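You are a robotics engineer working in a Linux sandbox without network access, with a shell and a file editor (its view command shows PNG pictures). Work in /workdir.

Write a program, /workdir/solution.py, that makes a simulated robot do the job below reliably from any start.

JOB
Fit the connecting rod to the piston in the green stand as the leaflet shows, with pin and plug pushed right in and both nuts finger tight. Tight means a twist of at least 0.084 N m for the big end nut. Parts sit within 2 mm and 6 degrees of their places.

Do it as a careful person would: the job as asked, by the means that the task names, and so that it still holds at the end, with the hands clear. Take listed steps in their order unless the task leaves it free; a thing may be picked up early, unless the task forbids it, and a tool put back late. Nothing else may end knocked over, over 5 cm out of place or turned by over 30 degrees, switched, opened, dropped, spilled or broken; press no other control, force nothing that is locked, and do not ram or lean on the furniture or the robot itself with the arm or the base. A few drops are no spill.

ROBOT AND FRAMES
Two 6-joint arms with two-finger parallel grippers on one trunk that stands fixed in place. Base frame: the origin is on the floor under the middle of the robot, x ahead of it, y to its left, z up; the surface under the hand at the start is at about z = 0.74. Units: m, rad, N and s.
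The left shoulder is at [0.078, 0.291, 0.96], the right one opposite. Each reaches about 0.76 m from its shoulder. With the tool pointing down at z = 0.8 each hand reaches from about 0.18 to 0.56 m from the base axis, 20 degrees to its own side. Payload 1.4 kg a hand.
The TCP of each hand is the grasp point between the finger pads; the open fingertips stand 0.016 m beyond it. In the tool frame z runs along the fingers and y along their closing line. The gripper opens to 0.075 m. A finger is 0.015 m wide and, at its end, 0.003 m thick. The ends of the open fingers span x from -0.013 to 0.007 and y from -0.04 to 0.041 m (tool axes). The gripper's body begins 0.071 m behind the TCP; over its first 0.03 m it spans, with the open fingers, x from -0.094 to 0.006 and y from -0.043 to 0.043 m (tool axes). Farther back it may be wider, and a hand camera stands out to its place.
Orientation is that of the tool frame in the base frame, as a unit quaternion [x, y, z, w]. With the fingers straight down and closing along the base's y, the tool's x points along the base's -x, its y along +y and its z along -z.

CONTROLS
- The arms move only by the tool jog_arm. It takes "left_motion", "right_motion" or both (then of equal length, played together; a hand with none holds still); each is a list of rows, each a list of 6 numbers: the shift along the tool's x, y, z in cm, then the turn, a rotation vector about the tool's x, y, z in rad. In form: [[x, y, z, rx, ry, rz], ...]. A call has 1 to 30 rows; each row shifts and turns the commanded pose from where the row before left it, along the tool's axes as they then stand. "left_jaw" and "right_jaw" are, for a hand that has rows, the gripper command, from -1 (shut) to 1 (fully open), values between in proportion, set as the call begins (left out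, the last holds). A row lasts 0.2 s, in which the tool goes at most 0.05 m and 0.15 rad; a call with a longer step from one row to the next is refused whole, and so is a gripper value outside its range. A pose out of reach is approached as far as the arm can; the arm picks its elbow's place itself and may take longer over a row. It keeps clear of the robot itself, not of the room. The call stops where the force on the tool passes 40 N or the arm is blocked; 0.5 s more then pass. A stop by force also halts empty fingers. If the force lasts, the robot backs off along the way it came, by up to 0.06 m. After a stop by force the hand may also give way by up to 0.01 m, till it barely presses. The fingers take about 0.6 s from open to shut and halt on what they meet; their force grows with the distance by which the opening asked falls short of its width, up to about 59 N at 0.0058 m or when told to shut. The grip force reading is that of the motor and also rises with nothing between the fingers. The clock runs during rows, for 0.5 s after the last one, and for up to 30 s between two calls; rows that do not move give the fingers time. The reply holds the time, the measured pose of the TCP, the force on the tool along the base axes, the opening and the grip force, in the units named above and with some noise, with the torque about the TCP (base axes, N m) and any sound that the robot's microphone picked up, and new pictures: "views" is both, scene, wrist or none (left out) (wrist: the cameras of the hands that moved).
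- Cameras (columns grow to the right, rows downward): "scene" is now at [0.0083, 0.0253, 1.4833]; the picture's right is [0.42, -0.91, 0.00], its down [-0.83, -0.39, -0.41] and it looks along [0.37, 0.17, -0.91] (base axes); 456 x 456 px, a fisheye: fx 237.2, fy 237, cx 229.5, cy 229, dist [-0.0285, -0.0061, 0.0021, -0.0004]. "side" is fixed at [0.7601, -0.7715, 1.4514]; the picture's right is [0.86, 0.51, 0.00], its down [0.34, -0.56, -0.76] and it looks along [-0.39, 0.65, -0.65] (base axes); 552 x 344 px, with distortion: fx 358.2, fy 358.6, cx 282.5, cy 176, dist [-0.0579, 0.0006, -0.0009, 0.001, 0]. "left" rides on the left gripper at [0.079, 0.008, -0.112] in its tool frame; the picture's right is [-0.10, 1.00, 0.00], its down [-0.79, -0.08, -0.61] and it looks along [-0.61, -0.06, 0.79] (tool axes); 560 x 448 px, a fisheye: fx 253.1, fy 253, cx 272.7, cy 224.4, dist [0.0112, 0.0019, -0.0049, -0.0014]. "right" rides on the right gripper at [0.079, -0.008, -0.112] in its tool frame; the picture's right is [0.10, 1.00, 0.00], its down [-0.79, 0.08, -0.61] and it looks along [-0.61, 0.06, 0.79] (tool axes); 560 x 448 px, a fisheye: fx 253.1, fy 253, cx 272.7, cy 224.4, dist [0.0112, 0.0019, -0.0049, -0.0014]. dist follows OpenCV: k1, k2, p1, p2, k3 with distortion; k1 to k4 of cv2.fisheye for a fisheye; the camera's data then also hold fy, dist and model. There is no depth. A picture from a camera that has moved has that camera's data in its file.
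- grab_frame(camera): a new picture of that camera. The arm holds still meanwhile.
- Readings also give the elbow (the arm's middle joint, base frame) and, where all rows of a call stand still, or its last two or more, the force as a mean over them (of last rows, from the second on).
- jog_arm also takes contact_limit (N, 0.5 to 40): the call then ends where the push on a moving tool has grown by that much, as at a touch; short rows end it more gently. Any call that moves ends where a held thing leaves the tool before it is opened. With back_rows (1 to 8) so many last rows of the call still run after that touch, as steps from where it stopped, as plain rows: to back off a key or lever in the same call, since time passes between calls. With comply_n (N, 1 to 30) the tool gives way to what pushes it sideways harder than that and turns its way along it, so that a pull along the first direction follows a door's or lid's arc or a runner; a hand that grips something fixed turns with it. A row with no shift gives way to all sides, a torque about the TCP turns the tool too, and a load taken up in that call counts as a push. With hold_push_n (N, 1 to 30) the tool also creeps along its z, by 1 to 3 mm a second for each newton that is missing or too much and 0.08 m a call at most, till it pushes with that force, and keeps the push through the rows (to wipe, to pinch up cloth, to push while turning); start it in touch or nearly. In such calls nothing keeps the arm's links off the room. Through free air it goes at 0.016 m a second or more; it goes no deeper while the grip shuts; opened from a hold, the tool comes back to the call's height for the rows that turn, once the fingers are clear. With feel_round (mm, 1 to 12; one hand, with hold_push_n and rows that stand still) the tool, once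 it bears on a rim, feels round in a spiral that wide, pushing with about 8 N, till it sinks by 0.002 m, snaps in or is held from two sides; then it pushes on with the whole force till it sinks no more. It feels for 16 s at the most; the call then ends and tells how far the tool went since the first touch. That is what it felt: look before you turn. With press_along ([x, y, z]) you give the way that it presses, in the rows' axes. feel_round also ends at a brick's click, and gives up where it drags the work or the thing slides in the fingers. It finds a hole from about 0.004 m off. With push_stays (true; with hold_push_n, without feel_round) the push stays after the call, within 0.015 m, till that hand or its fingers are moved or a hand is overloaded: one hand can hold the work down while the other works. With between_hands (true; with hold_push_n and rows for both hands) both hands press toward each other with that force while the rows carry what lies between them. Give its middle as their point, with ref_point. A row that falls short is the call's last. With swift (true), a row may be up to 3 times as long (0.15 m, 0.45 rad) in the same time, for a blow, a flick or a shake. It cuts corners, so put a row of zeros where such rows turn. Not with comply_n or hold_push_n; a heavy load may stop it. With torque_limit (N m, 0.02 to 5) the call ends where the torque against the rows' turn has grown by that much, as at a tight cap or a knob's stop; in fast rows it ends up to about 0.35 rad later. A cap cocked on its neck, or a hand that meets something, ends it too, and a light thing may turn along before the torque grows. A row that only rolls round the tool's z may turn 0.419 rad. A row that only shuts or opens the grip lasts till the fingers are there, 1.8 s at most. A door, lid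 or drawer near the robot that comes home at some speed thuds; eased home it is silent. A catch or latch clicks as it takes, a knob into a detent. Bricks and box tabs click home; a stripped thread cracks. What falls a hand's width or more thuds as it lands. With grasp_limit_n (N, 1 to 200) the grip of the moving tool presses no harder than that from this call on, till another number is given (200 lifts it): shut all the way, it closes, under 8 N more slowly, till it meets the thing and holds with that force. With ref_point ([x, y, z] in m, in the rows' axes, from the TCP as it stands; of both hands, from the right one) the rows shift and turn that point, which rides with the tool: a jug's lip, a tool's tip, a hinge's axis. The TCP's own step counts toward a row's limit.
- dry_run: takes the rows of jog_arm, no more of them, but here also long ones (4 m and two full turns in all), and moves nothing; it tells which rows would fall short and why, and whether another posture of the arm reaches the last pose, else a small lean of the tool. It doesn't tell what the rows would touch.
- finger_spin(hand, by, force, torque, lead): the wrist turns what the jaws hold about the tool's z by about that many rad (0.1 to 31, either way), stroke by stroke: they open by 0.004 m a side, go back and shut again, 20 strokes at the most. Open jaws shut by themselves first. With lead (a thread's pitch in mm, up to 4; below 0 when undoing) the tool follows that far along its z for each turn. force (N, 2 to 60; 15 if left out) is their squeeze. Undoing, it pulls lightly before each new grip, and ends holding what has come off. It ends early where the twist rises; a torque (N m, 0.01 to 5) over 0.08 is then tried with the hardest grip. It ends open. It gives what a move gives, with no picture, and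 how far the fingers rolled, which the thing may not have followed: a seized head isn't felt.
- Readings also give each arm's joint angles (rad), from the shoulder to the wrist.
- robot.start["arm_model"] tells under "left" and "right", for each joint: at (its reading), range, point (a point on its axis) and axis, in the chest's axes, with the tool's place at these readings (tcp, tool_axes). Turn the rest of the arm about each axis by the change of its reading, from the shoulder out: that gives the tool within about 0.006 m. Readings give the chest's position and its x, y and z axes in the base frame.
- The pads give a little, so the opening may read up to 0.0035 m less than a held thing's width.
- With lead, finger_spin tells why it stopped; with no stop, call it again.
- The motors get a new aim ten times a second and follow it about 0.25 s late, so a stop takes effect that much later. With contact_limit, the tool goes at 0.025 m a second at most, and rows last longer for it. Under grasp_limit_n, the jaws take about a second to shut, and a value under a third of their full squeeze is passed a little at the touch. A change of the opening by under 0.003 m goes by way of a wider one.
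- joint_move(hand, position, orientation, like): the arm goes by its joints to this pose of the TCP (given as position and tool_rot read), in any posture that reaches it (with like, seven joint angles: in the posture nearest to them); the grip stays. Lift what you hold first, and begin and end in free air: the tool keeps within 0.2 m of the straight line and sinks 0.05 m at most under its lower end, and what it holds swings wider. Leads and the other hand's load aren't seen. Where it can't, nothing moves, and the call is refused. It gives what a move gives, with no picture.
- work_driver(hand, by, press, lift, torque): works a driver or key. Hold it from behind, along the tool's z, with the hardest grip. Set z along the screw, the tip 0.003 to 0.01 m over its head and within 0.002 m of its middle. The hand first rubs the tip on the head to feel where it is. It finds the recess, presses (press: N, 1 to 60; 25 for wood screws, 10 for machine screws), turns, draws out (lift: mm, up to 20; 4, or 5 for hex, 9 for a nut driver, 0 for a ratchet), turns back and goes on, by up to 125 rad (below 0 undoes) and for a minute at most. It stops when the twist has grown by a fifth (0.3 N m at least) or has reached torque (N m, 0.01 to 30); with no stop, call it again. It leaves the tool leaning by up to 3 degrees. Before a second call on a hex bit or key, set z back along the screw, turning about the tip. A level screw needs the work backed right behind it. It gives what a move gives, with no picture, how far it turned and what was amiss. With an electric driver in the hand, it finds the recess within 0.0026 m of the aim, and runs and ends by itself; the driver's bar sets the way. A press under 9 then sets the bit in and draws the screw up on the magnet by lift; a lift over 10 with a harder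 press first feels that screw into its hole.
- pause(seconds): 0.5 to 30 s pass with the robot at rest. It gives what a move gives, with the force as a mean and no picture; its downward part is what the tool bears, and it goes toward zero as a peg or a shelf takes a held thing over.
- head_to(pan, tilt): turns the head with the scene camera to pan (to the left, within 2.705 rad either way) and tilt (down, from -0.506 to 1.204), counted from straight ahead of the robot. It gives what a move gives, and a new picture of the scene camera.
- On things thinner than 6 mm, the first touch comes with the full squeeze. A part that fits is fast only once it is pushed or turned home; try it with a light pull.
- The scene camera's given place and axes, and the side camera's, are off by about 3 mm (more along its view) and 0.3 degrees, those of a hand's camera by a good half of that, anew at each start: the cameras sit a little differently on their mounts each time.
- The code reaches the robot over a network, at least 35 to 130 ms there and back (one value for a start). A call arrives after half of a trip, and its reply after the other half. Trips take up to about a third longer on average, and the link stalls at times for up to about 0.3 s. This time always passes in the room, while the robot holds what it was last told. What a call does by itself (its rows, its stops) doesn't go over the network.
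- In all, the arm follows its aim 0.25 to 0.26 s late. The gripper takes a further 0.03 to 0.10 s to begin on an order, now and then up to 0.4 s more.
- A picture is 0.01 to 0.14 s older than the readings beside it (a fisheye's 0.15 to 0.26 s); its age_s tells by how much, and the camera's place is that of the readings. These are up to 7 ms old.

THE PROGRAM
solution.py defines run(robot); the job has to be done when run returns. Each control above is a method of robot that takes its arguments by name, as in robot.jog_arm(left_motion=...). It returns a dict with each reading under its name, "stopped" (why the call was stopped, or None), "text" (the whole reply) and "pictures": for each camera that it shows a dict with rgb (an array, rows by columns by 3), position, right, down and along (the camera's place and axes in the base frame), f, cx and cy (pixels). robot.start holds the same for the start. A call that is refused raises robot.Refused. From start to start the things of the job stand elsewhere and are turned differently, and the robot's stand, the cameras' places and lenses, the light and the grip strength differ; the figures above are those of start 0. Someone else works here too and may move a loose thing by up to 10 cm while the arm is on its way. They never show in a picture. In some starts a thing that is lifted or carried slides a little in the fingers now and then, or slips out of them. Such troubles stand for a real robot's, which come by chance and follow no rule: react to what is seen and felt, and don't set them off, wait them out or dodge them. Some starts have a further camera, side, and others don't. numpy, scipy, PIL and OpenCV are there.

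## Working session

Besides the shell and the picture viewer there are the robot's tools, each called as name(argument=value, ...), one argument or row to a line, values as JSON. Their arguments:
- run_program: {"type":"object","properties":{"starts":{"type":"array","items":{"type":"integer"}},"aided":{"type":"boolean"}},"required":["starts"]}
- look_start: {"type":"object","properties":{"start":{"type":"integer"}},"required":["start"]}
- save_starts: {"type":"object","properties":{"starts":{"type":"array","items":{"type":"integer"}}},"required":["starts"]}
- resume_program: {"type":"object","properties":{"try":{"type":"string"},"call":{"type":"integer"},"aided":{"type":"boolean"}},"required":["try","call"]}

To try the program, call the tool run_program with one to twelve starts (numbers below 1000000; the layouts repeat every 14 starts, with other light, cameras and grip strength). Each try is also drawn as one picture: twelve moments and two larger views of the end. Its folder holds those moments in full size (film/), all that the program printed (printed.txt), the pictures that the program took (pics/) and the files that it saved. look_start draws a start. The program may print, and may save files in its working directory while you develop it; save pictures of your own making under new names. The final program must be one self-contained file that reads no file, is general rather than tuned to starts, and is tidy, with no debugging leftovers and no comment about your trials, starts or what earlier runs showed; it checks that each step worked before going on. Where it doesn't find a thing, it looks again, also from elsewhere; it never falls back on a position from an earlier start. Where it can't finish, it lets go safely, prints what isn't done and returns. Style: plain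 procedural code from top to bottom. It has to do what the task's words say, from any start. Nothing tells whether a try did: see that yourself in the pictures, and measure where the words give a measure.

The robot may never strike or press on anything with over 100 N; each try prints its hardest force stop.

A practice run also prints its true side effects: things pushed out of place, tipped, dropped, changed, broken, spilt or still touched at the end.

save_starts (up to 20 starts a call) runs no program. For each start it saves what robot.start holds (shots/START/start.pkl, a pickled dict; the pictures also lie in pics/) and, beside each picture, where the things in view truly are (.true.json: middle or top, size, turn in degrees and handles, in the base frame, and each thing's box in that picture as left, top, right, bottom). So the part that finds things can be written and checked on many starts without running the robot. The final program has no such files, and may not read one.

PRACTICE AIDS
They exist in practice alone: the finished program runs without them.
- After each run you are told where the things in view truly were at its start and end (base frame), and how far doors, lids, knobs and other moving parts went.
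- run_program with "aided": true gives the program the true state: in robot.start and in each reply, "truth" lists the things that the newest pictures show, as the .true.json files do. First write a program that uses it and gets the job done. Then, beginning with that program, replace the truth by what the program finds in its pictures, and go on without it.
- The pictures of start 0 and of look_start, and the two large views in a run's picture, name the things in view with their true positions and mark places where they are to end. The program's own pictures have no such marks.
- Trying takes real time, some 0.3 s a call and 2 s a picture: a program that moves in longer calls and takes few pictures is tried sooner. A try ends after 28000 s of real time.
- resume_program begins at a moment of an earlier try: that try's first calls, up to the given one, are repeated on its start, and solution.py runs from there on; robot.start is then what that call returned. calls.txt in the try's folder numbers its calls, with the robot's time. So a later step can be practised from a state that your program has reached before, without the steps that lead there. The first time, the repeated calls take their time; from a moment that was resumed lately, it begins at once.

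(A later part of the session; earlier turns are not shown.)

```bash
cd /workdir; cat src/10_math.py src/40_vision.py; cat dev/held.py dev/grips.py dev/practice.py dev/x5.py dev/x8.py dev/build.sh dev/lg.sh
```

```text
import itertools

import cv2
import numpy as np
from scipy.spatial.transform import Rotation

HANDS = ("left", "right")
MM = 0.001
DEG = np.pi / 180
BENCH = 0.74
EX, EY, EZ = np.eye(3)
TIP = 13.8 * MM * EZ  # the middle of the fingertips, in the tool's frame
CORNER = np.array([-6.5, 0, 15.5]) * MM  # their corner that leads when the tool leans
STEEL, COPPER, GREEN, BLACK, CREAM, UNSEEN = range(6)


# ---------------------------------------------------------------- poses

def unit(v):
    v = np.asarray(v, float)
    return v / (np.linalg.norm(v, axis=-1, keepdims=True) + 1e-12)


def norm(v):
    return np.linalg.norm(v, axis=-1)


def skew(v):
    return np.cross(np.eye(3), np.asarray(v, float)[..., None, :])


def rot(vector):
    angle, K = norm(vector)[..., None, None], skew(unit(vector))
    return np.eye(3) + np.sin(angle) * K + (1 - np.cos(angle)) * K @ K


def rotvec(R):
    return Rotation.from_matrix(R).as_rotvec()


def pose(R=np.eye(3), p=(0, 0, 0)):
    T = np.zeros(np.broadcast_shapes(np.shape(R)[:-2], np.shape(p)[:-1]) + (4, 4))
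    T[..., :3, :3], T[..., :3, 3], T[..., 3, 3] = R, p, 1
    return T


def shift(x=0.0, y=0.0, z=0.0):
    """A shift given in mm."""
    return pose(p=np.array([x, y, z]) * MM)


def turn(vector, about=np.zeros(3)):
    R = rot(vector)
    return pose(R, about - R @ about)


def inv(T):
    return pose(T[:3, :3].T, -T[:3, :3].T @ T[:3, 3])


def apply(T, points):
    return np.asarray(points) @ T[:3, :3].T + T[:3, 3]


def square(M):
    """The rotation nearest to M."""
    u, _, vt = np.linalg.svd(M)
    return u @ vt


def nudge(T, d):
    """T shifted by d[:3] and turned by d[3:] about its own origin, both in base axes."""
    return pose(rot(d[..., 3:]) @ T[..., :3, :3], T[..., :3, 3] + d[..., :3])


def between(A, B):
    """The d for which nudge(A, d) is B."""
    return np.r_[B[:3, 3] - A[:3, 3], rotvec(B[:3, :3] @ A[:3, :3].T)]


def carried(lever):
    """Takes a nudge about one point to the same nudge told about a point that lies a lever away."""
    A = np.zeros(lever.shape[:-1] + (6, 6)) + np.eye(6)
    A[..., :3, 3:] = -skew(lever)
    return A


def both(R):
    """A rotation that acts on both halves of a nudge."""
    return np.block([[R, 0 * R], [0 * R, R]])


def spread(mm, degrees, through=np.eye(6)):
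    """Covariance of a nudge, from its usual sizes along and about the axes."""
    root = through * np.r_[np.ones(3) * mm * MM, np.ones(3) * degrees * DEG]
    return root @ root.T


def tool_axes(heading, lean, roll=0.0):
    """Fingers that lean from straight down toward a heading; the camera trails below them."""
    return rot(EZ * heading) @ rot(-EY * lean) @ np.diag([-1.0, 1, -1]) @ rot(EZ * roll)


# ---------------------------------------------------------------- cameras

def make_view(picture, camera_pose):
    """A picture with the pose of its camera; 'masks' lists meshes that hide things in it."""
    image = picture["rgb"].astype(np.float32)
    fine = image - cv2.GaussianBlur(image, (0, 0), 1.5)
    grain = 1.5 * np.median(np.abs(fine[image.sum(2) > 60]))
    return dict(image=image, grain=max(grain, 0.7), T=camera_pose, masks=[], edges=[], dist=np.array(picture["dist"]),
                focal=np.array([picture["f"], picture["fy"]]), centre=np.array([picture["cx"], picture["cy"]]))


def stated_pose(picture):
    return pose(square(np.array([picture["right"], picture["down"], picture["along"]]).T), picture["position"])


def fisheye(view, angle):
    k, a2 = view["dist"], angle ** 2
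    return 1 + a2 * (k[0] + a2 * (k[1] + a2 * (k[2] + a2 * k[3])))


def project(view, points):
    p = (points - view["T"][:3, 3]) @ view["T"][:3, :3]
    r = np.hypot(p[..., 0], p[..., 1]) + 1e-12
    angle = np.minimum(np.arctan2(r, p[..., 2]), 1.4)
    return p[..., :2] * (angle * fisheye(view, angle) / r)[..., None] * view["focal"] + view["centre"]


def rays(view, pixels):
    d = (pixels - view["centre"]) / view["focal"]
    angle = r = np.minimum(norm(d), 1.3)
    for _ in range(4):
        angle = r / fisheye(view, angle)
    local = np.concatenate([unit(d) * np.sin(angle)[..., None], np.cos(angle)[..., None]], -1)
    return local @ view["T"][:3, :3].T


def on_level(view, pixels, z):
    """Where the pixels' rays meet a level plane."""
    d, eye = rays(view, pixels), view["T"][:3, 3]
    return eye + d * ((z - eye[2]) / np.minimum(d[..., 2], -1e-3))[..., None]


def in_frame(view, pixels, border=4):
    size = np.array(view["image"].shape[1::-1])
    inside = ((pixels > border) & (pixels < size - 1 - border)).all(-1)
    return inside & (norm((pixels - view["centre"]) / view["focal"]) < 1.04)


def lookup(image, pixels):
    pixels = pixels.astype(np.float32)
    return cv2.remap(image, pixels[..., 0], pixels[..., 1], cv2.INTER_LINEAR, borderMode=cv2.BORDER_REPLICATE)


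# ---------------------------------------------------------------- fitting meshes to the edges in pictures

def hidden(eye, points, solid, slack=0.4 * MM):
    """Which points the solid hides from the eye."""
    corners = solid["tri"] - eye
    volume = np.linalg.det(corners)
    front = ((corners[:, 0] * solid["normal"]).sum(1) < 0) & (np.abs(volume) > 1e-13)
    corners = corners[front]
    dual = np.cross(corners[:, [1, 2, 0]], corners[:, [2, 0, 1]]) / volume[front, None, None]
    sight = points - eye
    sight = (sight - slack * unit(sight)).T
    a, b, c = (dual[:, i] @ sight for i in range(3))
    return solid["sign"][front] @ ((a > 0) & (b > 0) & (c > 0) & (a + b + c > 1)) > 0


def edge_samples(view, solid, masks=(), spacing=3.0):
    """Points on the visible edges of a placed solid, with each edge's outward normal in the picture."""
    eye = view["T"][:3, 3]
    facing = np.einsum("efk,ek->ef", solid["flanks"], eye - solid["edge"].mean(1)) > 0
    rim = facing[:, 0] != facing[:, 1]
    crease = facing.all(1) & ((solid["flanks"][:, 0] * solid["flanks"][:, 1]).sum(1) < 0.85)
    chosen = np.flatnonzero((rim | crease) & (solid["paint"] != UNSEEN))
    ends = project(view, solid["edge"][chosen])
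    length = norm(ends[:, 1] - ends[:, 0]) + 1e-6
    run = np.cumsum(length)
    marks = np.arange(spacing / 2, run[-1], spacing)
    which = np.searchsorted(run, marks)
    index, share = chosen[which], 1 - (run[which] - marks) / length[which]
    a, b = solid["edge"][index, 0], solid["edge"][index, 1]
    point = a + share[:, None] * (b - a)
    lifted = point + 0.05 * MM * unit(solid["flanks"][index].sum(1))
    pixel = project(view, point)
    normal = unit(project(view, point + 0.1 * MM * unit(b - a)) - pixel)[:, ::-1] * [1, -1]
    normal *= np.where(((project(view, lifted) - pixel) * normal).sum(1) < 0, -1, 1)[:, None]
    keep = in_frame(view, pixel)
    for other in (solid, *masks, *view["masks"]):
        keep[keep] = ~hidden(eye, lifted[keep], other)
    found = dict(point=point, pixel=pixel, normal=normal, rim=rim[index], paint=solid["paint"][index],
                 index=index, share=share)
    return {key: value[keep] for key, value in found.items()}


def edge_offsets(view, samples, reach):
    """For each sample, how far along its normal the picture has an edge, and how clear that is (0 to 1)."""
    normal, step = samples["normal"], 0.5
    offsets = np.arange(-reach - 1.5, reach + 1.6, step)
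    line = samples["pixel"][:, None] + offsets[:, None] * normal[:, None]
    tangent = (normal[:, ::-1] * [1, -1])[:, None]
    profile = sum(lookup(view["image"], line + side * tangent) for side in (-1.2, 0, 1.2)) / 3
    profile = profile ** 2 / (2 * profile.mean((1, 2), keepdims=True) + 2)
    slope = profile[:, 3:] - profile[:, :-3]
    grey = slope.mean(2, keepdims=True)
    slope = np.sqrt(grey[..., 0] ** 2 + 3 * ((slope - grey) ** 2).mean(2))
    before, here, after = slope[:, :-2], slope[:, 1:-1], slope[:, 2:]
    offsets = (offsets[3:] + offsets[:-3])[1:-1] / 2
    clear = here ** 2 / (here ** 2 + (2 + 2 * view["grain"]) ** 2)
    merit = ((here >= before) & (here > after)) * clear * here ** 0.3 * np.exp(-(offsets / reach) ** 2)
    best = (np.arange(len(merit)), merit.argmax(1))
    peak = 0.5 * (after - before)[best] / np.maximum((2 * here - before - after)[best], 1e-6)
    return offsets[best[1]] + step * np.clip(peak, -0.5, 0.5), clear[best] ** 2 * (merit[best] > 0)


def crowded(samples):
    """Samples with another edge so near that the picture blurs the two into one."""
    apart = samples["pixel"][None] - samples["pixel"][:, None]
    normal = samples["normal"]
    across = np.abs((apart * normal[:, None]).sum(2))
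    return ((across > 0.6) & (across < 2.8) & (norm(apart) < 3.2) & (np.abs(normal @ normal.T) > 0.9)).any(1)


def pixel_rates(view, samples, about):
    """How far each sample moves along its normal (px) as its solid is nudged about a point."""
    point, normal = samples["point"], samples["normal"]
    rate = np.stack([((project(view, point + 1e-5 * e) - samples["pixel"]) * normal).sum(1) for e in np.eye(3)], 1)
    return np.hstack([rate, np.cross(point - about, rate)]) / 1e-5


def edge_terms(view, solid, masks, reach):
    """Samples of a placed solid, their offsets to the picture's edges (px), and their weights."""
    samples = edge_samples(view, solid, masks, spacing=2.0 if reach < 3 else 3.0)
    if "only" in view:
        keep = samples["rim"] & (samples["paint"] == view["only"])
        samples = {key: value[keep] for key, value in samples.items()}
    if not len(samples["point"]):
        return samples, np.zeros(0), np.zeros(0)
    offset, clear = edge_offsets(view, samples, reach)
    trust = np.where(crowded(samples), 0.15, 1.0) * np.where(samples["rim"], 1.0, 0.5)
    samples["match"] = np.sqrt(clear) * np.exp(-0.5 * (offset / 0.7) ** 2)
    samples["trust"] = trust
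    return samples, offset, clear * trust


def fit(views, solid, guess, covariance, masks=(), reaches=(7, 5, 4, 3, 2.5, 2, 2), begin=None):
    """The pose of a solid, near the guess, that lays its edges on those in the views.

    Returns the pose, the information that the pictures hold about it, and the share of edges that match."""
    T = guess if begin is None else begin
    stiffness = np.linalg.inv(covariance)
    for reach in reaches:
        here = placed(solid, T)
        terms = [(view, *edge_terms(view, here, masks, reach)) for view in views]
        terms = [t for t in terms if len(t[2])]
        if sum(len(t[2]) for t in terms) < 8:
            return guess, np.zeros((6, 6)), 0.0
        rates = np.vstack([pixel_rates(view, samples, T[:3, 3]) for view, samples, _, _ in terms])
        offset, weight = (np.concatenate([t[i] for t in terms]) for i in (2, 3))
        step = np.zeros(6)
        for scale in reach * np.array([0.6, 0.4, 0.25, 0.25]):
            w = weight / (1 + ((offset - rates @ step) / scale) ** 2) ** 2 / (0.3 * reach) ** 2
            information = rates.T @ (rates * w[:, None])
            step = np.linalg.solve(information + stiffness, rates.T @ (w * offset) + stiffness @ between(T, guess))
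        T = nudge(T, step)
    match, trust = (np.concatenate([t[1][key] for t in terms]) for key in ("match", "trust"))
    return T, information, float(match @ trust / trust.sum())


def search(view, solid, guess, covariance, masks):
    """Like fit, from several beginnings where the guess may be many pixels off."""
    middle = apply(guess, solid["edge"].mean((0, 1)))
    pixel = project(view, middle)
    rates = (project(view, middle + 1e-4 * np.eye(3)) - pixel).T / 1e-4 @ carried(middle - guess[:3, 3])[:3]
    doubt = np.sqrt(np.linalg.eigvalsh(rates @ covariance @ rates.T)[-1])
    masks = [m for m in masks if overlap(view, placed(solid, guess), m, 3 * doubt + 8)]
    samples = edge_samples(view, placed(solid, guess), masks)
    if doubt < 2.5 or not len(samples["point"]):
        return fit([view], solid, guess, covariance, masks, reaches=(5, 4, 3, 2.5, 2, 2))
    steps = likely_shifts(view, samples, int(min(3 * doubt, 60)))
    fits = [fit([view], solid, guess, covariance, masks, begin=swung(view, guess, pixel, step)) for step in steps]
    return max(fits, key=lambda f: f[2] - 0.004 * between(guess, f[0]) @ np.linalg.solve(covariance, between(guess, f[0])))


def overlap(view, a, b, border):
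    a, b = project(view, a["edge"][:, 0]), project(view, b["edge"][:, 0])
    return (a.min(0) < b.max(0) + border).all() and (b.min(0) < a.max(0) + border).all()


def edge_maps(view):
    """The cosine and sine of twice the direction of the picture's edges, scaled by how clear they are."""
    if not view["edges"]:
        image = cv2.GaussianBlur(view["image"], (0, 0), 0.8)
        dx, dy = (cv2.Sobel(image, cv2.CV_32F, *order) / 8 for order in ((1, 0), (0, 1)))
        xx, xy, yy = (dx * dx).sum(2), (dx * dy).sum(2), (dy * dy).sum(2)
        floor = 3 * (1 + view["grain"]) ** 2
        view["edges"] = [cv2.GaussianBlur(np.float32(x / (xx + yy + floor)), (0, 0), 1.0) for x in (xx - yy, 2 * xy)]
    return view["edges"]


def gathered(shade, pixels, weights, reach):
    """For each shift up to the reach, what the weighted pixels gather from a one-channel image."""
    spots = np.round(pixels).astype(int)
    low = spots.min(0)
    stamp = np.zeros(np.ptp(spots, axis=0)[::-1] + 1, np.float32)
    np.add.at(stamp, tuple((spots - low).T[::-1]), weights)
    size = np.array(stamp.shape[::-1]) + 2 * reach
    patch = cv2.warpAffine(shade, np.c_[np.eye(2), reach - low], tuple(map(int, size)), flags=cv2.INTER_NEAREST)
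    return cv2.matchTemplate(patch, stamp, cv2.TM_CCORR)


def likely_shifts(view, samples, reach):
    """No shift, and the two shifts (px) that lay the samples best on the picture's edges."""
    x, y = samples["normal"].T
    total = sum(gathered(shade, samples["pixel"], weights, reach)
                for shade, weights in zip(edge_maps(view), (x * x - y * y, 2 * x * y)))
    steps = [np.zeros(2)]
    for _ in range(2):
        at = cv2.minMaxLoc(total)[3]
        cv2.circle(total, at, 6, -1e9, -1)
        steps += [np.subtract(at, reach)] * int(norm(np.subtract(at, reach)) > 3)
    return steps


def swung(view, T, pixel, step):
    """T swung about the camera so that what showed at a pixel shows a step away."""
    a, b = rays(view, np.array([pixel, pixel + step]))
    return turn(unit(np.cross(a, b)) * np.arccos(min(a @ b, 1)), view["T"][:3, 3]) @ T


exec(open('/workdir/dev/lib.py').read())
log=lambda *a:None
rng=np.random.default_rng(0); R={}
def covs(job,arm):
    g=where(job,arm['holds']); tool=tool_at(arm); C=carried(g[:3,3]-apply(tool,TIP-3*MM*EZ))@both(tool[:3,:3])
    return spread(0.15,0.15,C), spread([2.5,0.2,2.5],[0.4,6,0.4],C)
def test(job,v,arm):
    name=arm['holds']; g=where(job,name); t,l=covs(job,arm)
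    a=fit([v],MESH[kind(name)],g,t,others(job,name),(2,2)); b=search(v,MESH[kind(name)],g,l,others(job,name))
    return a,b
for d in sys.argv[1:]:
    k=0;last=None
    for f in sorted(glob.glob(f'runs/{d}/p0*.pkl')):
        P=pickle.load(open(f,'rb')); job=P['job']; hand=list(P['pictures'])[0]
        if hand=='scene': continue
        arm=job[hand]; name=arm['holds']
        k=k+1 if name==last else 0; last=name
        if not name or k>2: continue
        v=make_view(P['pictures'][hand],None); v['arm']=arm
        if k:
            for o in ['stand']: sight(job,v,o)
            arm['grip']=G
        aimed(job,v)
        if not k:
            g=where(job,name); C=carried(g[:3,3]-apply(tool_at(arm),TIP-3*MM*EZ))@both(tool_at(arm)[:3,:3])
            T,_,s0=search(v,MESH[kind(name)],g,spread([1.2,0.6,0.8],[0.6,2,0.6],C),others(job,name)); G=inv(tool_at(arm))@T; D=inv(g)@T
            R.setdefault(kind(name),[]).append('%s %.2f %s%s'%(d[-4:].strip('art'),s0,D[:3,3]*1e3,rotvec(D[:3,:3])/DEG)); continue
        a,b=test(job,v,arm); g=where(job,name); D=inv(g)@b[0]
        s=' | %.2f %.2f %.1f %.1f %.1f'%(a[2],b[2],D[0,3]*1e3,D[2,3]*1e3,rotvec(D[:3,:3])[1]/DEG)
        arm['grip']=inv(tool_at(arm))@shift(z=-2.5)@g
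        a,b=test(job,v,arm); D=inv(g)@b[0]
        s+=' (%.2f %.2f %.1f)'%(a[2],b[2],D[2,3]*1e3)
        R[kind(name)][-1]+=s
for n in R: print(n); print('\n'.join(x.replace('  ',' ').replace('0.','.') for x in R[n]))
exec(open('/workdir/dev/lib.py').read())
log=lambda *a:None
want=sys.argv[1]
for d in sys.argv[2:]:
    G0=None; out=''
    for f in sorted(glob.glob(f'runs/{d}/p0*.pkl')):
        P=pickle.load(open(f,'rb')); job=P['job']; hand=list(P['pictures'])[0]
        if hand=='scene': continue
        arm=job[hand]
        if arm['holds']!=want:
            if G0 is not None:
                D=inv(G0)@arm['grip']; out+=' => %s %s'%(D[:3,3]*1e3,rotvec(D[:3,:3])/DEG)
            G0=None; continue
        if G0 is None: G0=arm['grip']; out+='\n  '+f[-7:-4]; k=0; continue
        D=inv(G0)@arm['grip']; k+=1
        t=[t['tilt'] for t in P['truth'] if 'conn' in t['name']]
        if k<3: out+=' | %s %s t%s'%(D[:3,3]*1e3,rotvec(D[:3,:3])/DEG,t)
    print(d,out.replace('  ',' '))
import pickle, time, os, copy
np.set_printoptions(precision=1, suppress=True, linewidth=200)
DEV = dict(n=0, t0=time.time(), truth={}, clock=0)
def log(*a):
    with open('log.txt', 'a') as f: print('[%d %.0fs %.0fs]' % (DEV['n'], DEV['clock'], time.time() - DEV['t0']), *a, file=f)
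def state(job): return copy.deepcopy({k: v for k, v in job.items() if k != 'robot'})
class Spy:
    def __init__(s, robot): s.r = robot; s.start = robot.start; s.Refused = robot.Refused
    def __getattr__(s, name):
        def call(**kw):
            if time.time() - DEV['t0'] > DEV.get('limit', 2500): raise RuntimeError('dev time limit')
            r = getattr(s.r, name)(**kw); DEV['n'] += 1
            if 'clock' in r: DEV['clock'] = r['clock']; DEV['last'] = r
            if 'clock' in r and 'job' in DEV: trace(DEV['job'], name, kw, r)
            if r.get('truth'): DEV['truth'] = r['truth']
            if r.get('pictures') and 'job' in DEV:
                pickle.dump(dict(pictures=r['pictures'], truth=r.get('truth'), job=state(DEV['job'])), open('p%04d.pkl' % DEV['n'], 'wb'))
            extra = [l for l in r['text'].split('\n') if not l.startswith(('left_', 'right_', 'clock', 'chest', 'head pan', 'left joints allow', 'right joints allow', 'stops so far')) and l] if name != 'grab_frame' and name != 'head_to' else []
            if r['stopped'] or extra: log('NOTE', name, r['stopped'], ' | '.join(extra)[:300])
            return r
        return call
_make_job = make_job
def make_job(robot):
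    DEV['job'] = _make_job(Spy(robot)); return DEV['job']
def checkpoint(job, name):
    pickle.dump(dict(state(job), n=DEV['n']), open('ck_%d.pkl' % DEV['n'], 'wb')); log('CHECKPOINT', name)
_search = search
def search(view, solid, guess, cov, masks):
    r = _search(view, solid, guess, cov, masks)
    log('  fit', [k for k in MESH if MESH[k] is solid], '%.2f' % r[2], between(guess, r[0]) * 1e3)
    return r
_trim = trim
def trim(job, arm, point, target, *a, **k):
    n = DEV['n']; r = _trim(job, arm, point, target, *a, **k); log('  trim', r, DEV['n'] - n, (apply(tool_at(arm), point) - target) * 1e3); return r
def restore(robot, path):
    job = make_job(robot) if 'arm_model' in robot.start and len(robot.start.get('pictures', ())) > 2 else dict(robot=Spy(robot))
    job.update(pickle.load(open('/workdir/runs/' + path, 'rb'))); DEV['job'] = job; DEV['n'] = job.pop('n', 0)
    for h in HANDS: job[h].setdefault('friction', np.zeros((2, 6)))
    job.setdefault('fallen', [])
    if 'tried' not in job: job.update(tried=[], bringer={}); job['furniture'].append((shift(z=960), ((-200, -450, -185), (178, 450, -95))))
    for h, s in (('left', [-1, 1, 1, 1, -1, -1]), ('right', [1] * 6)):
        if 'sense' not in job[h]: job[h].update(sense=np.array(s), zeros=[np.array([0, 0, -.24, .24, -s[4] * np.pi / 2, 0])] * 5)
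    return job
def lag(arm): return 'lag %s' % (arm['lag'] * 1e3)


def truth(job, word):
    word = dict(rod='conn', pin='gud').get(word, word.split()[0])
    return [(t['centre'], t['yaw'], t['tilt']) for t in DEV['truth'] if word in t['name']]
def force(arm):
    r = DEV['last']; return np.array(r.get(arm['hand'] + '_mean force', r[arm['hand'] + '_ft_force']))
import traceback
def guarded(f):
    def run(robot):
        try: f(robot)
        except Exception: log(traceback.format_exc())
    return run
def trace(job, name, kw, r):
    h = DEV['hand'] = next((k.split('_')[0] for k in kw if k.endswith('_motion')), DEV.get('hand', 'left'))
    if 'stand' not in job.get('at', ()): return
    arm = job[h]; m = motor_angles(dict(arm, zeros=list(arm['zeros'])), r); e = ideal_joints(arm, arm['command'])[0] - m; q = m - windup(arm, m, e)[0]; T = inv(job['at']['stand']) @ tool_at(arm, q)
    f = lambda v, p='%.0f': ' '.join(p % x for x in v)
    with open('trace.txt', 'a') as o:
        print(DEV['n'], name[0] + str(len(kw.get(h + '_motion', ''))), h[0], 'tip', f(apply(T, TIP) * 1e3, '%.1f'), '| dq', f((q - arm['q']) * 1e3), '| e', f(e * 1e3),
              '| g %.1f %.0f' % (r[h + '_finger_gap'] * 1e3, r[h + '_finger_force']), '| F', f(r.get(h + '_mean force', r[h + '_ft_force'])), file=o)
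run = guarded(run)
@guarded
def run(robot):
    job = make_job(robot); DEV['limit'] = 1100
    for hand in HANDS:
        anchor(job, job[hand], job[hand]["read"])
    find_stand(job); find_leaflet(job); survey(job, loose(job))
    for hand in HANDS:
        calibrate(job, use(job, job[hand]))
    checkpoint(job, 'cal')
    for name in ('rod', 'pin', 'plug'):
        fit_part(job, name)
#!/bin/bash
cd /workdir; cat src/*.py "$@" > solution.py; python3 -c "import ast;ast.parse(open('solution.py').read())" && wc -l solution.py
#!/bin/bash
# lg.sh DIR FROM TO : compact log
sed -n "/$2/,/$3/p" /workdir/runs/$1/log.txt | grep -v "fit \[\|mount\|trim True\|  back\|survey\|recognise\|CHECKPOINT [a-z 12]*in$\|^  \|^$" | cut -d' ' -f1,4- | sed -E 's/lag \[.*//; s/([0-9]\.[0-9])[0-9]+/\1/g; s/  +/ /g; s/ 0\. 0\. 0\. \]/]/' | cut -c1-${W:-120} | awk '{printf "%s%s", $0, (/ work | shut | stroke / ? " ;" : "\n")}' | sed -E 's/\[[0-9]* (work|stroke)//g'
```

```bash
cd /workdir; cat src/70_find.py src/45_spot.py src/50_arm.py
```

```text
# ---------------------------------------------------------------- finding things

RACK = dict(pin=shift(0, 49.3, 17.7), plug=shift(1.3, 4.2, 17.7))


def on_bench(mm, degrees):
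    """Covariance of a thing that rests on something level."""
    return spread([mm, mm, 0.3], [0.3, 0.3, degrees])


def scene_view(job, pan):
    for hand in HANDS:
        park(job, job[hand])
    job["robot"].head_to(pan=float(pan), tilt=0.9)
    picture = job["robot"].grab_frame(camera="scene")["pictures"]["scene"]
    return make_view(picture, stated_pose(picture))


def bearing(point, origin=np.zeros(3)):
    return np.arctan2(point[1] - origin[1], point[0] - origin[0])


def find_stand(job):
    solid = join(MESH["stand"], MESH["piston"])
    for pan in (0, -0.5, 0.5, -1, 1):
        view = scene_view(job, pan)
        area = (turn(EZ * pan) @ shift(520, 0, BENCH / MM), (0.27, 0.5))
        guesses = [T for _, T in spot(view, "stand", [], area, RESTS["stand"])[:3]]
        T, score = best_fit(view, solid, guesses, spread([12, 12, 0.01], [0.01, 0.01, 6]), [], job["random"], 12)
        if score > 0.55:
            T = T if T[:2, 0] @ T[:2, 3] > 0 else T @ turn(EZ * np.pi)
            believe(job, "stand", T, spread(0, 0))
            believe(job, "piston", T, spread([0.4, 0.4, 0.1], [0.1, 0.1, 2]))
            job["furniture"].append((T, ((290, -1500, 0), (400, 1500, 600))))  # the wall behind the bench
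            return
    raise Unfinished("the green stand was not found")


def find_leaflet(job):
    """The leaflet stands close to the work, so the arms must know where."""
    stand = job["at"]["stand"]
    for aside in (-0.1, 0.2, -0.4):
        view = scene_view(job, bearing(stand[:3, 3]) + aside)
        facing = [(pose(stand[:3, :3]) @ turn(-EZ * 30 * DEG), 70)]
        guesses = [T for _, T in spot(view, "leaflet", others(job), (stand @ shift(600), (0.5, 1.0)), facing)]
        T, score = best_fit(view, MESH["leaflet"], guesses, spread([25, 25, 0.01], [0.01, 0.01, 6]),
                            others(job), job["random"], 40)
        if score > 0.5:
            job["leaflet"] = placed(join(MESH["leaflet"], cuboid((-12, 200), (-222, 222), (0, 3), UNSEEN)), T)
            job["furniture"] += [(T @ LEAFLET_LEAN, ((-3, -215, 0), (20, 215, 305))),
                                 (T, ((0, -215, 0), (195, 215, 8)))]
            return
    raise Unfinished("the leaflet was not found")


def work_area(job):
    return job["at"]["stand"] @ shift(-70), (0.29, 0.5)


def rests(job, name):
    """The ways in which a thing may be resting."""
    return RESTS[kind(name)] if name in job["fallen"] else RESTS[kind(name)][:1]


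def survey(job, names):
    """Look over the bench with the head's camera and note where these loose things lie now."""
    stand = job["at"]["stand"]
    view = scene_view(job, bearing(stand[:3, 3]) + job["random"].uniform(-0.15, 0.15))
    known = [job["leaflet"]] + [placed(MESH[kind(n)], T) for n, T in job["at"].items() if n not in names]
    for name in sorted(names, key=lambda n: ["block", "rod", "shell", "cap", "pin", "plug", "nut"].index(kind(n))):
        sort = kind(name)
        found = [T for score, T in spot(view, sort, known, work_area(job), rests(job, name)) if score > SPOTTED[sort]]
        same = [T for T in found if name in job["at"] and norm(middle(name, T) - middle(name, job["at"][name])) < 0.014]
        if found and not same:
            believe(job, name, fit([view], MESH[sort], found[0], on_bench(6, 8), known, (3, 2, 2))[0], on_bench(5, 15))
        log('survey', name, len(found), len(same), job['at'][name][:3, 3] * 1e3 if name in job['at'] else None)
        if name in job["at"]:
            known.append(placed(MESH[sort], job["at"][name]))
        known += [placed(MESH[sort], T) for T in same[:1]]


def middle(name, T):
    edges = MESH[kind(name)]["edge"]
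    return apply(T, (edges.min((0, 1)) + edges.max((0, 1))) / 2)


def viewpoint(job, arm, point, direction, distance, name=None, margin=0.025):
    """A free tool pose whose camera sees a point from about this direction and distance, and how far off that is."""
    random, n = job["random"], 1500
    R = tool_axes((bearing(point, arm["base"]) + random.uniform(-1.5, 1.5, n))[:, None],
                  random.uniform(-0.3, 1.3, (n, 1)), random.normal(0, 0.25, (n, 1)))
    sight_line = R @ rot(-EY * 18 * DEG) @ EZ
    away = distance * np.exp(np.abs(random.normal(0, 0.3, n)))
    eye = point - sight_line * away[:, None]
    T = pose(R, eye - R @ arm["mount"][:3, 3])
    q, spare = joints_for(arm, T)
    cost = norm(sight_line - unit(direction)) + 1.5 * np.log(away / distance) + 0.1 * norm(q[:, 4:])
    best = [i for i in np.argsort(cost) if spare[i] > 0.1 and T[i, 0, 3] > 0.22][:200]
    hiding = join(job["leaflet"], placed(join(MESH["stand"], MESH["piston"]), job["at"]["stand"]))
    for i, room in zip(best, clearance(job, arm, q[best], load_balls(arm, 75))):
        if room > margin and (name == "stand" or not hidden(eye[i], point + 0.004 * np.eye(3), hiding).any()):
            return T[i], cost[i]
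    return None, np.inf


def calibrate(job, arm):
    """Learn where the camera sits from the fingers in its picture, and the arm's errors from views of the stand."""
    views = []
    for gap in (40, 75):
        set_gap(job, arm, gap)
        views.append((dict(look(job, arm), T=arm["mount"], masks=[], only=BLACK), arm["gap"]))
    doubt = spread([1.5, 1.5, 3], 0.17, carried(-arm["mount"][:3, 3]) @ both(arm["mount"][:3, :3]))
    for view, gap in views:
        fingers, _, score = fit([view], hand_mesh(gap), np.eye(4), doubt, reaches=(10, 7, 5, 3, 2, 2))
        log('mount', gap, fingers[:3, 3] * 1e3, score)
    arm["mount"] = inv(fingers) @ arm["mount"]
    stand, seen = job["at"]["stand"], 0
    centre = apply(stand, [0, 0, 0.075])
    for aside, down, distance in ((0, 45, 0.28), (25, 30, 0.22), (-30, 50, 0.22), (-25, 15, 0.21), (30, 55, 0.2),
                                  (35, 15, 0.2), (0, 65, 0.22), (0, 20, 0.19)):
        heading = (bearing(centre, arm["base"]) + bearing(stand[:3, 0])) / 2 + aside * DEG
        T, _ = viewpoint(job, arm, centre, rot(EZ * heading) @ rot(EY * down * DEG) @ EX, distance, "stand",
                         0.025 if seen else 0.05)
        if T is not None:
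            travel(job, arm, T)
            seen += sight(job, look(job, arm), "stand")
    arm["ready"] = seen >= 4


def lowest(name, T):
    return apply(T, MESH[kind(name)]["edge"])[..., 2].min()


def resting_fit(job, view, name, area, rest, support=None):
    """The best pose of a thing that rests in this way in an area of the bench or of a support, and its score."""
    sort, solid = kind(name), MESH[kind(name)]
    known, slack = others(job, name, support) + [job["leaflet"]], spread([3, 3, 1.5], [0.01, 0.01, 8])
    spotted = [T for score, T in spot(view, sort, known, area, [rest])[:2] if score > 0.2]
    if not spotted:
        return None, 0
    shade, view = paint_maps(view, sort, known, area)[0], clearest(view, name, spotted[0])

    def turned(yaws):
        return [turn(EZ * yaw * DEG, middle(name, T)) @ T for T in spotted for yaw in yaws]

    guesses = turned((0, -20, 20, 45, 70, 90, 110, 135) if sort in ("shell", "nut") else [0])
    guesses += [spotted[0] @ shift(y=y) for y in (-28, -14, 14, 28) if sort == "block"]  # the pin hides one end of it
    T, score = best_fit(view, solid, guesses, slack, known, job["random"], 3, shade)
    if score < 0.65:
        guesses = [T] + [search(view, solid, guess, 4 * slack, known)[0] for guess in turned((-6, 0, 6))[:3]]
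        T, score = best_fit(view, solid, guesses, slack, known, job["random"], 5, shade)
    if 0.3 < score < 0.6 and name in job["fallen"] and sort not in ("plug", "nut"):
        leaning, better = best_fit(view, solid, [T], spread(2, 9), known, job["random"], 20, shade)
        T, score = (leaning, better - 0.1) if better > score + 0.15 else (T, score)
    return pose(T[:3, :3], on_level(view, project(view, T[:3, 3]), T[2, 3] + area[0][2, 3] - lowest(name, T))), score


def recognise(job, view, name, reach):
    """Find a loose thing anew in a hand's picture, within a reach of where it was believed to be."""
    sort, fallen = kind(name), name in job["fallen"]
    areas = {None: (pose(p=[*middle(name, job["at"][name])[:2], BENCH]), (reach, reach))}
    if fallen and name != "block" and norm((job["at"].get("block", shift()) - job["at"][name])[:2, 3]) < reach + 0.05:
        sight(job, view, "block")
        areas["block"] = (job["at"]["block"] @ shift(z=9), (0.027, 0.071))
    T, score = max((resting_fit(job, view, name, area, rest, support) for support, area in areas.items()
                    for rest in rests(job, name)), key=lambda found: found[1])
    log('recognise', name, len(areas), score)
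    least = 0.3 if sort == "pin" else 0.45  # the pin mirrors the bench, so its outline is faint
    if score < least:
        return False
    if sort in ("block", "pin") and T[:3, 0] @ job["at"]["stand"][:3, 0] < 0:
        T = T @ HALF_TURN
    rocking = dict(shell=[3, 0, 0], plug=[0, 8, 0]).get(sort, 0)
    believe(job, name, T, on_bench(2, 3) + spread(0, rocking, both(T[:3, :3])) + fallen * spread(0.7, 1))
    return sight(job, view, name, least - 0.05)


def close_view(job, point, distance, slant=0):
    """A picture of a point on the bench from above, or from one of several slants. None if no hand gets there."""
    direction = -EZ + 0.7 * bool(slant) * rot(EZ * 2.1 * slant) @ EX
    choices = [(*viewpoint(job, arm, point, direction, distance), arm) for arm in ready_arms(job)]
    T, _, arm = min(choices, key=lambda choice: choice[1], default=(None, None, None))
    if T is None:
        return None
    travel(job, use(job, arm), T, gap=75)
    return look(job, arm)


def ready_arms(job):
    return [job[hand] for hand in HANDS if job[hand]["ready"]]


def use(job, arm):
    """Clear the other arm out of this one's way."""
    park(job, other_arm(job, arm))
    return arm


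def racked(job, name):
    """Whether a part is taken to lie in its rails on the block."""
    return name in RACK and name not in job["fitted"] and (name not in job["at"] or job["at"][name][2, 3] > BENCH + 0.014)


def loose(job):
    """The things that lie free on the bench itself."""
    return [name for name in THINGS[2:] if name not in job["fitted"] and not racked(job, name)]


def lose(job, name, point):
    """Note that a thing may lie any way up; it is first looked for below a point."""
    job["fallen"].append(name)
    believe(job, name, pose(p=[*point[:2], BENCH]) @ RESTS[kind(name)][0][0], on_bench(5, 15))


def seek(job, name, slant=0):
    """Look for a thing about where it is believed to be, first widely if it has fallen. Returns the view of it."""
    for reach in [0.16] * (name in job["fallen"]) + [0.16 if name in ("rod", "block") else 0.07]:
        distance = 0.14 + 0.45 * reach + 0.02 * slant
        view = name in job["at"] and close_view(job, middle(name, job["at"][name]), distance, slant)
        if not (view and recognise(job, view, name, reach)):
            return None
    return view


def find_on_block(job, name):
    for slant in range(2):
        view = seek(job, "block", slant) or locate(job, "block")
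        for part in RACK:
            if racked(job, part):
                T = job["at"]["block"] @ RACK[part]
                believe(job, part, T, spread([3.5, 1.5, 0.5], [0.5, 0.5, 1], both(T[:3, :3])) * 4 ** slant)
        if sight(job, view, name):
            return view
    return lose(job, name, job["at"][name][:3, 3])


def locate(job, name):
    """Find a loose thing exactly: where it is believed to be, where the head sees it, or anywhere on the bench."""
    view = racked(job, name) and find_on_block(job, name)
    for slant in range(3):
        view = view or seek(job, name, slant)
        if view:
            return view
        survey(job, loose(job))
    spots = apply(job["at"]["stand"], list(itertools.product((-0.24, -0.08, 0.1), np.linspace(-0.4, 0.4, 6), [0])))
    last = job["at"].get(name, job["at"]["stand"])[:3, 3]
    for point in spots[np.argsort(norm(spots - last))]:
        lose(job, name, point)
        view = seek(job, name)
        if view:
            return view
    del job["at"][name]
    raise Unfinished("the %s was not found" % name)


# ---------------------------------------------------------------- spotting things on the bench by colour and outline

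PAINT = dict(stand=GREEN, leaflet=CREAM, block=CREAM, rod=STEEL, cap=STEEL, pin=STEEL, shell=COPPER, plug=COPPER,
             nut=BLACK)
SPOTTED = dict(block=0.5, rod=0.42, cap=0.33, pin=0.3, shell=0.15, plug=0.1, nut=0.25)

# The ways in which each thing can rest on the bench, the usual one first, and the turn after which each repeats.
ON_END, UPSIDE_DOWN, HALF_TURN = turn(-EY * 90 * DEG), turn(EX * np.pi), turn(EZ * np.pi)
RESTS = dict(
    stand=[(shift(), 180)], leaflet=[(shift(), 360)], block=[(shift(), 180)],
    rod=[(shift(z=9.3) @ ON_END, 360), (shift(z=12.1) @ turn(EX * 77 * DEG), 360)],
    cap=[(shift(), 180), (shift(z=12.5) @ ON_END, 360), (shift(z=23.8) @ UPSIDE_DOWN, 180)],
    shell=[(shift(z=20), 180), (shift(z=12.5) @ ON_END, 360), (UPSIDE_DOWN, 180)],
    pin=[(shift(z=7.9), 180), (shift(z=20.5) @ ON_END, 15)],
    plug=[(shift(z=7) @ turn(EY * 17 * DEG), 360), (shift(z=10) @ ON_END, 15)],
    nut=[(shift(), 60), (shift(z=6.5) @ turn(EX * 90 * DEG), 180)])


def grown(mask, border):
    return cv2.dilate(np.uint8(mask), np.ones((2 * border + 1,) * 2, np.uint8)) > 0


def silhouette(view, solid, border=0):
    """A mask of the pixels that a placed solid covers, and where its corner lies in the picture."""
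    front = ((solid["tri"][:, 0] - view["T"][:3, 3]) * solid["normal"]).sum(1) < 0
    corners = project(view, solid["tri"][front])
    low = np.floor(corners.min((0, 1))).astype(int) - border
    count = np.zeros(2 * (np.ceil(corners.max((0, 1))).astype(int) + border + 1 - low)[::-1], np.int16)
    for triangle, sign in zip(np.int32((corners - low + 0.25) * 32), solid["sign"][front]):
        count += cv2.fillConvexPoly(np.zeros_like(count), triangle, int(sign), shift=4)
    return cv2.resize(np.float32(count > 0), None, fx=0.5, fy=0.5, interpolation=cv2.INTER_AREA) > 0.6, low


def covered(view, solids, border):
    """A mask of the whole picture: the pixels on or near these solids."""
    mask = np.zeros(view["image"].shape[:2], np.uint8)
    for solid in solids:
        ahead = ((solid["tri"] - view["T"][:3, 3]) @ view["T"][:3, 2] > 0.02).all(1)
        for triangle in project(view, solid["tri"][ahead]):
            cv2.fillConvexPoly(mask, np.int32(triangle * 16), 1, shift=4)
    return grown(mask, border)


def paint_maps(view, sort, known, area):
    """How much each pixel looks like a sort of thing and like bare ground, within an area and apart from known solids.

    An area is a pose on the bench or the block and half its length and width."""
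    pixels = np.moveaxis(np.indices(view["image"].shape[:2])[::-1], 0, -1).astype(float)
    free = in_frame(view, pixels) & ~covered(view, known, 1) & ~covered(view, view["masks"], 4)
    free &= (np.abs(apply(inv(area[0]), on_level(view, pixels, area[0][2, 3]))[..., :2]) < area[1]).all(-1)
    r, g, b = np.moveaxis(np.log(cv2.GaussianBlur(view["image"], (0, 0), 0.6) + 6), -1, 0)
    light, warm, green = (r + g + b) / 3, r - b, g - (r + b) / 2
    bare = free & (warm <= np.percentile(warm[free], 45) + 0.05) if free.any() else ~free
    near = cv2.GaussianBlur(np.float32(bare), (0, 0), 14) + 1e-4
    light, warm, green = (x - np.median(x[bare]) for x in (light, warm, green))

    def ramp(x, low, high):
        return np.float32(np.clip((x - low) / (high - low), 0, 1))

    if area[0][2, 3] > BENCH + 0.005:
        shade = np.maximum(ramp(light, -0.15, -0.4), ramp(warm, 0.3, 0.6))
        return shade * free, np.where(free, 1 - shade, np.float32(0.5))
    light, warm = (x - cv2.GaussianBlur(np.float32(x * bare), (0, 0), 14) / near for x in (light, warm))
    copper, leafy = ramp(warm, 0.55, 0.9), ramp(green, 0.1, 0.25) * ramp(warm, 0.6, 0.4)
    shades = {GREEN: leafy, COPPER: copper, BLACK: ramp(light, -0.2, -0.6) * (1 - leafy) * (1 - copper),
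              CREAM: ramp(light, 0.1, 0.3) * ramp(warm, 0.1, 0.25),
              STEEL: ramp(warm, 0.07, 0.2) * (1 - leafy) * (1 - copper * (sort == "pin"))}
    ground = ramp(np.abs(light), 0.4, 0.2) * ramp(warm, 0.2, 0.07)
    return shades[PAINT[sort]] * free, np.where(free, ground, np.float32(0.1))


def spot(view, sort, known, area, rests):
    """Likely resting poses of a sort of thing in an area, best first, each with a score up to 1."""
    shade, ground = paint_maps(view, sort, known, area)
    solid, level, found = MESH[sort], area[0][2, 3], []
    size = np.sort(np.ptp(solid["edge"], axis=(0, 1))) * view["focal"][0] / norm((view["T"] - area[0])[:3, 3])
    heat = cv2.GaussianBlur(shade, (0, 0), size[1] / 4) * cv2.blur(ground, (int(2 * size[2]) + 3,) * 2)
    rim = int(np.clip(size[0] / 4, 2, 6))
    for _ in range(6):
        _, peak, _, pixel = cv2.minMaxLoc(heat)
        cv2.circle(heat, pixel, int(0.6 * size[2] + 2), 0, -1)
        if peak < 0.02:
            break
        tried = []
        for rest, period in rests:
            for yaw in np.arange(0, period, 10) * DEG:
                T = turn(EZ * yaw) @ rest
                centre = (apply(T, solid["edge"]).min((0, 1)) + apply(T, solid["edge"]).max((0, 1))) / 2
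                T[:3, 3] += on_level(view, np.array(pixel), level + centre[2]) - centre
                inside, low = silhouette(view, placed(solid, T), rim + 2)
                ring = grown(inside, rim + 1) & ~grown(inside, 1)
                if not inside.any():
                    continue
                reach = int(0.35 * size[2] + 2)
                a, b = (gathered(image, np.argwhere(mask)[:, ::-1] + low, 1 / mask.sum(), reach)
                        for image, mask in ((shade, inside), (0.5 * (ground + 1 - shade), ring)))
                _, score, _, at = cv2.minMaxLoc(a * b * b)
                ends = on_level(view, np.array([pixel, np.add(pixel, at) - reach]), level + centre[2])
                tried.append((score, pose(p=ends[1] - ends[0]) @ T))
        found += sorted(tried, key=lambda entry: -entry[0])[:1]
    return sorted(found, key=lambda entry: -entry[0])


def best_fit(view, solid, guesses, covariance, masks, random, rounds, shade=None):
    """The best of many fits that begin near the guesses, or near the best one so far.

    With a shade, a fit counts for less where it does not lie on that."""
    def tried(guess):
        T, _, score = fit([view], solid, guess, covariance, masks)
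        if shade is None:
            return T, score, score
        inside, low = silhouette(view, placed(solid, T), 6)
        within, around = (lookup(shade, np.argwhere(mask)[None, :32000, ::-1] + low).mean() if mask.any() else 0
                          for mask in (inside, grown(inside, 5) & ~grown(inside, 1)))
        return T, score * min(within / 0.35, 1) + 0.2 * (within - 2 * around - 0.4), score + within - 2 * around

    fits = [tried(T) for T in guesses]
    for _ in range(rounds * bool(fits)):
        fits.append(tried(nudge(max(fits, key=lambda f: f[2])[0], random.multivariate_normal(np.zeros(6), covariance))))
    return max(fits, key=lambda f: f[2], default=(None, 0.0))[:2]


# ---------------------------------------------------------------- the arms' geometry

# What an arm's joint angles may be off by, as usual value and spread: per joint a part that wanders as it turns,
# an offset, a scale and an offset that shows only in its play; then a nudge of the hand and one of the whole arm.
ERROR_MEAN = np.r_[np.zeros(13), 2, 2.5, np.zeros(21)] * 1e-3
ERROR_SPREAD = np.r_[0.5, 0.4, 0.6, 1, 1, 1, 20, 20, 20, 35, 35, 45, [2] * 6, [0.7] * 6,
                     [1.5] * 3, [4] * 3, [7] * 3, [20] * 3] * 1e-3

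# Per joint: N m for each rad that the motor trails its command, rad of flex for each N m, rad of play, rad by which
# it comes to rest to either side of its aim, and rad by which it sinks during a long move.
STIFFNESS = np.array([80, 80, 80, 10, 10, 10])
FLEX = np.array([1.3, 0.9, 0.5, 4, 3, 2]) * 1e-3
PLAY = np.array([2.4, 2.4, 2.4, 3, 2.8, 1.6]) * 1e-3
JITTER = np.array([4, 3, 5, 4, 3, 4]) * 1e-3
SAG = np.array([0, 3, 3, 0, 0, 0]) * 1e-3
MOTORS = [0, 1, 3, 4, 5, 6]
WEIGHT = dict(rod=3.0, cap=1.4)


def make_arm(start, hand):
    """Link lengths and joint limits, with the joints counted alike on both arms."""
    model = start["arm_model"][hand]
    point = np.array(model["point"])[MOTORS] + start["chest position"]
    axis = np.array(model["axis"])[MOTORS]
    tool = pose(square(np.array(model["tool_axes"]).T), np.add(model["tcp"], start["chest position"]))
    wrist = point[4] + axis[4] * ((point[5] - point[4]) @ axis[4])
    arm = dict(hand=hand, base=np.r_[point[0, :2], point[1, 2]], wrist=apply(inv(tool), wrist),
               links=[norm((point[1] - point[0])[:2]), norm(point[2] - point[1]), norm(point[3] - point[2]),
                      norm(wrist - point[3])], limits=np.zeros((6, 2)))
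    q = ideal_joints(arm, tool)[0]
    sense = np.sign((skeleton(arm, q)[2] * axis).sum(1))
    room = np.array(model["range"])[MOTORS] - np.array(model["at"])[MOTORS, None]
    arm["limits"] = np.sort(q[:, None] + sense[:, None] * room, axis=1)
    arm["limits"][2, 0] = 0.2
    arm.update(q=q, sense=sense, zeros=[], error=ERROR_MEAN.copy(), friction=np.zeros((2, 6)), holds=None,
               command=read_pose(start, hand))
    return arm


def skeleton(arm, q):
    """Tool poses as read, joint places and joint axes, for joint angles of any leading shape."""
    q = np.asarray(q)[..., None]
    out = np.cos(q[..., 0, :]) * EX + np.sin(q[..., 0, :]) * EY
    side = np.cross(EZ, out)
    places = [arm["base"] + 0 * out, arm["base"] + arm["links"][0] * out]
    for i in (1, 2, 3):
        pitch = q[..., 1:i + 1, :].sum(-2)
        link = np.sin(pitch) * out + np.cos(pitch) * EZ
        places.append(places[-1] + arm["links"][i] * link)
    under = np.cross(side, link)
    z = np.cos(q[..., 4, :]) * link - np.sin(q[..., 4, :]) * side
    x = np.cos(q[..., 5, :]) * under + np.sin(q[..., 5, :]) * np.cross(z, under)
    R = np.stack([x, np.cross(z, x), z], -1)
    return (pose(R, places[-1] - R @ arm["wrist"]), np.stack(places + places[-1:], -2),
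            np.stack([EZ + 0 * out, side, side, side, under, z], -2))


def ideal_joints(arm, T):
    """Joint angles for tool poses as read, and the angle to spare at the nearest limit (below 0: out of reach)."""
    inset, upper, fore, last = arm["links"]
    wrist = T[..., :3, 3] + T[..., :3, :3] @ arm["wrist"] - arm["base"]
    out = unit(wrist * [1, 1, 0])
    side = np.cross(EZ, out)
    x, z = T[..., :3, 0], T[..., :3, 2]
    swing = np.arcsin(np.clip(-(z * side).sum(-1), -1, 1))
    pitch = np.pi - np.arctan2((z * out).sum(-1), -z[..., 2])
    under = np.cos(pitch)[..., None] * out - np.sin(pitch)[..., None] * EZ
    roll = np.arctan2((x * np.cross(z, under)).sum(-1), (x * under).sum(-1))
    r = norm(wrist[..., :2]) - inset - last * np.sin(pitch)
    h = wrist[..., 2] - last * np.cos(pitch)
    stretch = (r * r + h * h - upper ** 2 - fore ** 2) / (2 * upper * fore)
    elbow = np.arccos(np.clip(stretch, -1, 1))
    lift = np.arctan2(r, h) - np.arctan2(fore * np.sin(elbow), upper + fore * np.cos(elbow))
    q = np.stack([np.arctan2(out[..., 1], out[..., 0]), lift, elbow, pitch - lift - elbow, swing, roll], -1)
    return q, np.minimum(q - arm["limits"][:, 0], arm["limits"][:, 1] - q).min(-1)


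def statics(arm, q):
    """The tool's pose as read, how each joint nudges it, and the torque of the arm's weight on each joint."""
    T, places, axes = skeleton(arm, q)
    rates = np.concatenate([np.cross(axes, T[..., None, :3, 3] - places), axes], -1).swapaxes(-1, -2)
    grip = T[..., None, :3, :] @ [-0.04, 0, -0.08, 1]
    centres = np.concatenate([(places[..., :5, :] + places[..., 1:, :]) / 2, grip], -2)
    borne = np.triu(np.ones((6, 6))) * [0, 14.7, 9.8, 4.4, 3.4, 5.9]
    moment = borne @ centres - borne.sum(1)[:, None] * places
    return T, rates, (np.cross(moment, -EZ) * axes).sum(-1)


def error_rates(arm, q):
    """The ideal tool pose, and how each of the arm's errors nudges the true one away from it."""
    T, rates, _ = statics(arm, q)
    factors = [np.ones(6), np.ones(6), q - [0, 0.8, 1.2, 0.5, 0, 0], arm["slack"]]
    return T, np.concatenate([*(rates * f[..., None, :] for f in factors), both(T[..., :3, :3]),
                              carried(T[..., :3, 3] - arm["base"])], -1)


def tool_at(arm, q=None):
    """The true pose of the tool, now or at other joint angles."""
    T, rates = error_rates(arm, arm["q"] if q is None else q)
    return nudge(T, rates @ arm["error"])


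def joints_for(arm, T):
    """The joint angles at which the tool truly has these poses, and the angle to spare."""
    q, spare = ideal_joints(arm, T)
    for _ in range(3):
        q, spare = ideal_joints(arm, nudge(T, -error_rates(arm, q)[1] @ arm["error"]))
    return q, spare


def windup(arm, q, lag):
    """How far motors that trail their commands by a lag run ahead of their joints, and how slack their gears are."""
    torque = STIFFNESS * lag - 1.3 * statics(arm, q)[2]
    taken = np.tanh(torque / 0.2)
    return FLEX * torque + PLAY * taken, 1 - taken ** 2


def command_for(arm, q, way, torque=0.0):
    """The tool pose to command for joint angles, allowing for the friction of each joint's way, load and torque."""
    _, rates, weight = statics(arm, q)
    band = np.array([5, 6, 10, 10, 9.5, 10.5]) + np.array([0, 1.8, 0.9, 6.4, 10, 0]) * np.abs(weight)
    band = band + np.where(way > 0, *arm["friction"])
    torque = torque + WEIGHT.get(arm["holds"], 0) * rates[..., 2, :]
    lag = (band * way + [0, -1.5, -2.5, 0, 0, 0]) * 1e-3 + (torque + 0.12 * np.abs(torque) * way) / STIFFNESS
    return skeleton(arm, np.clip(q + lag + windup(arm, q, lag)[0], *(arm["limits"] + [0.01, -0.01]).T))[0]
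```

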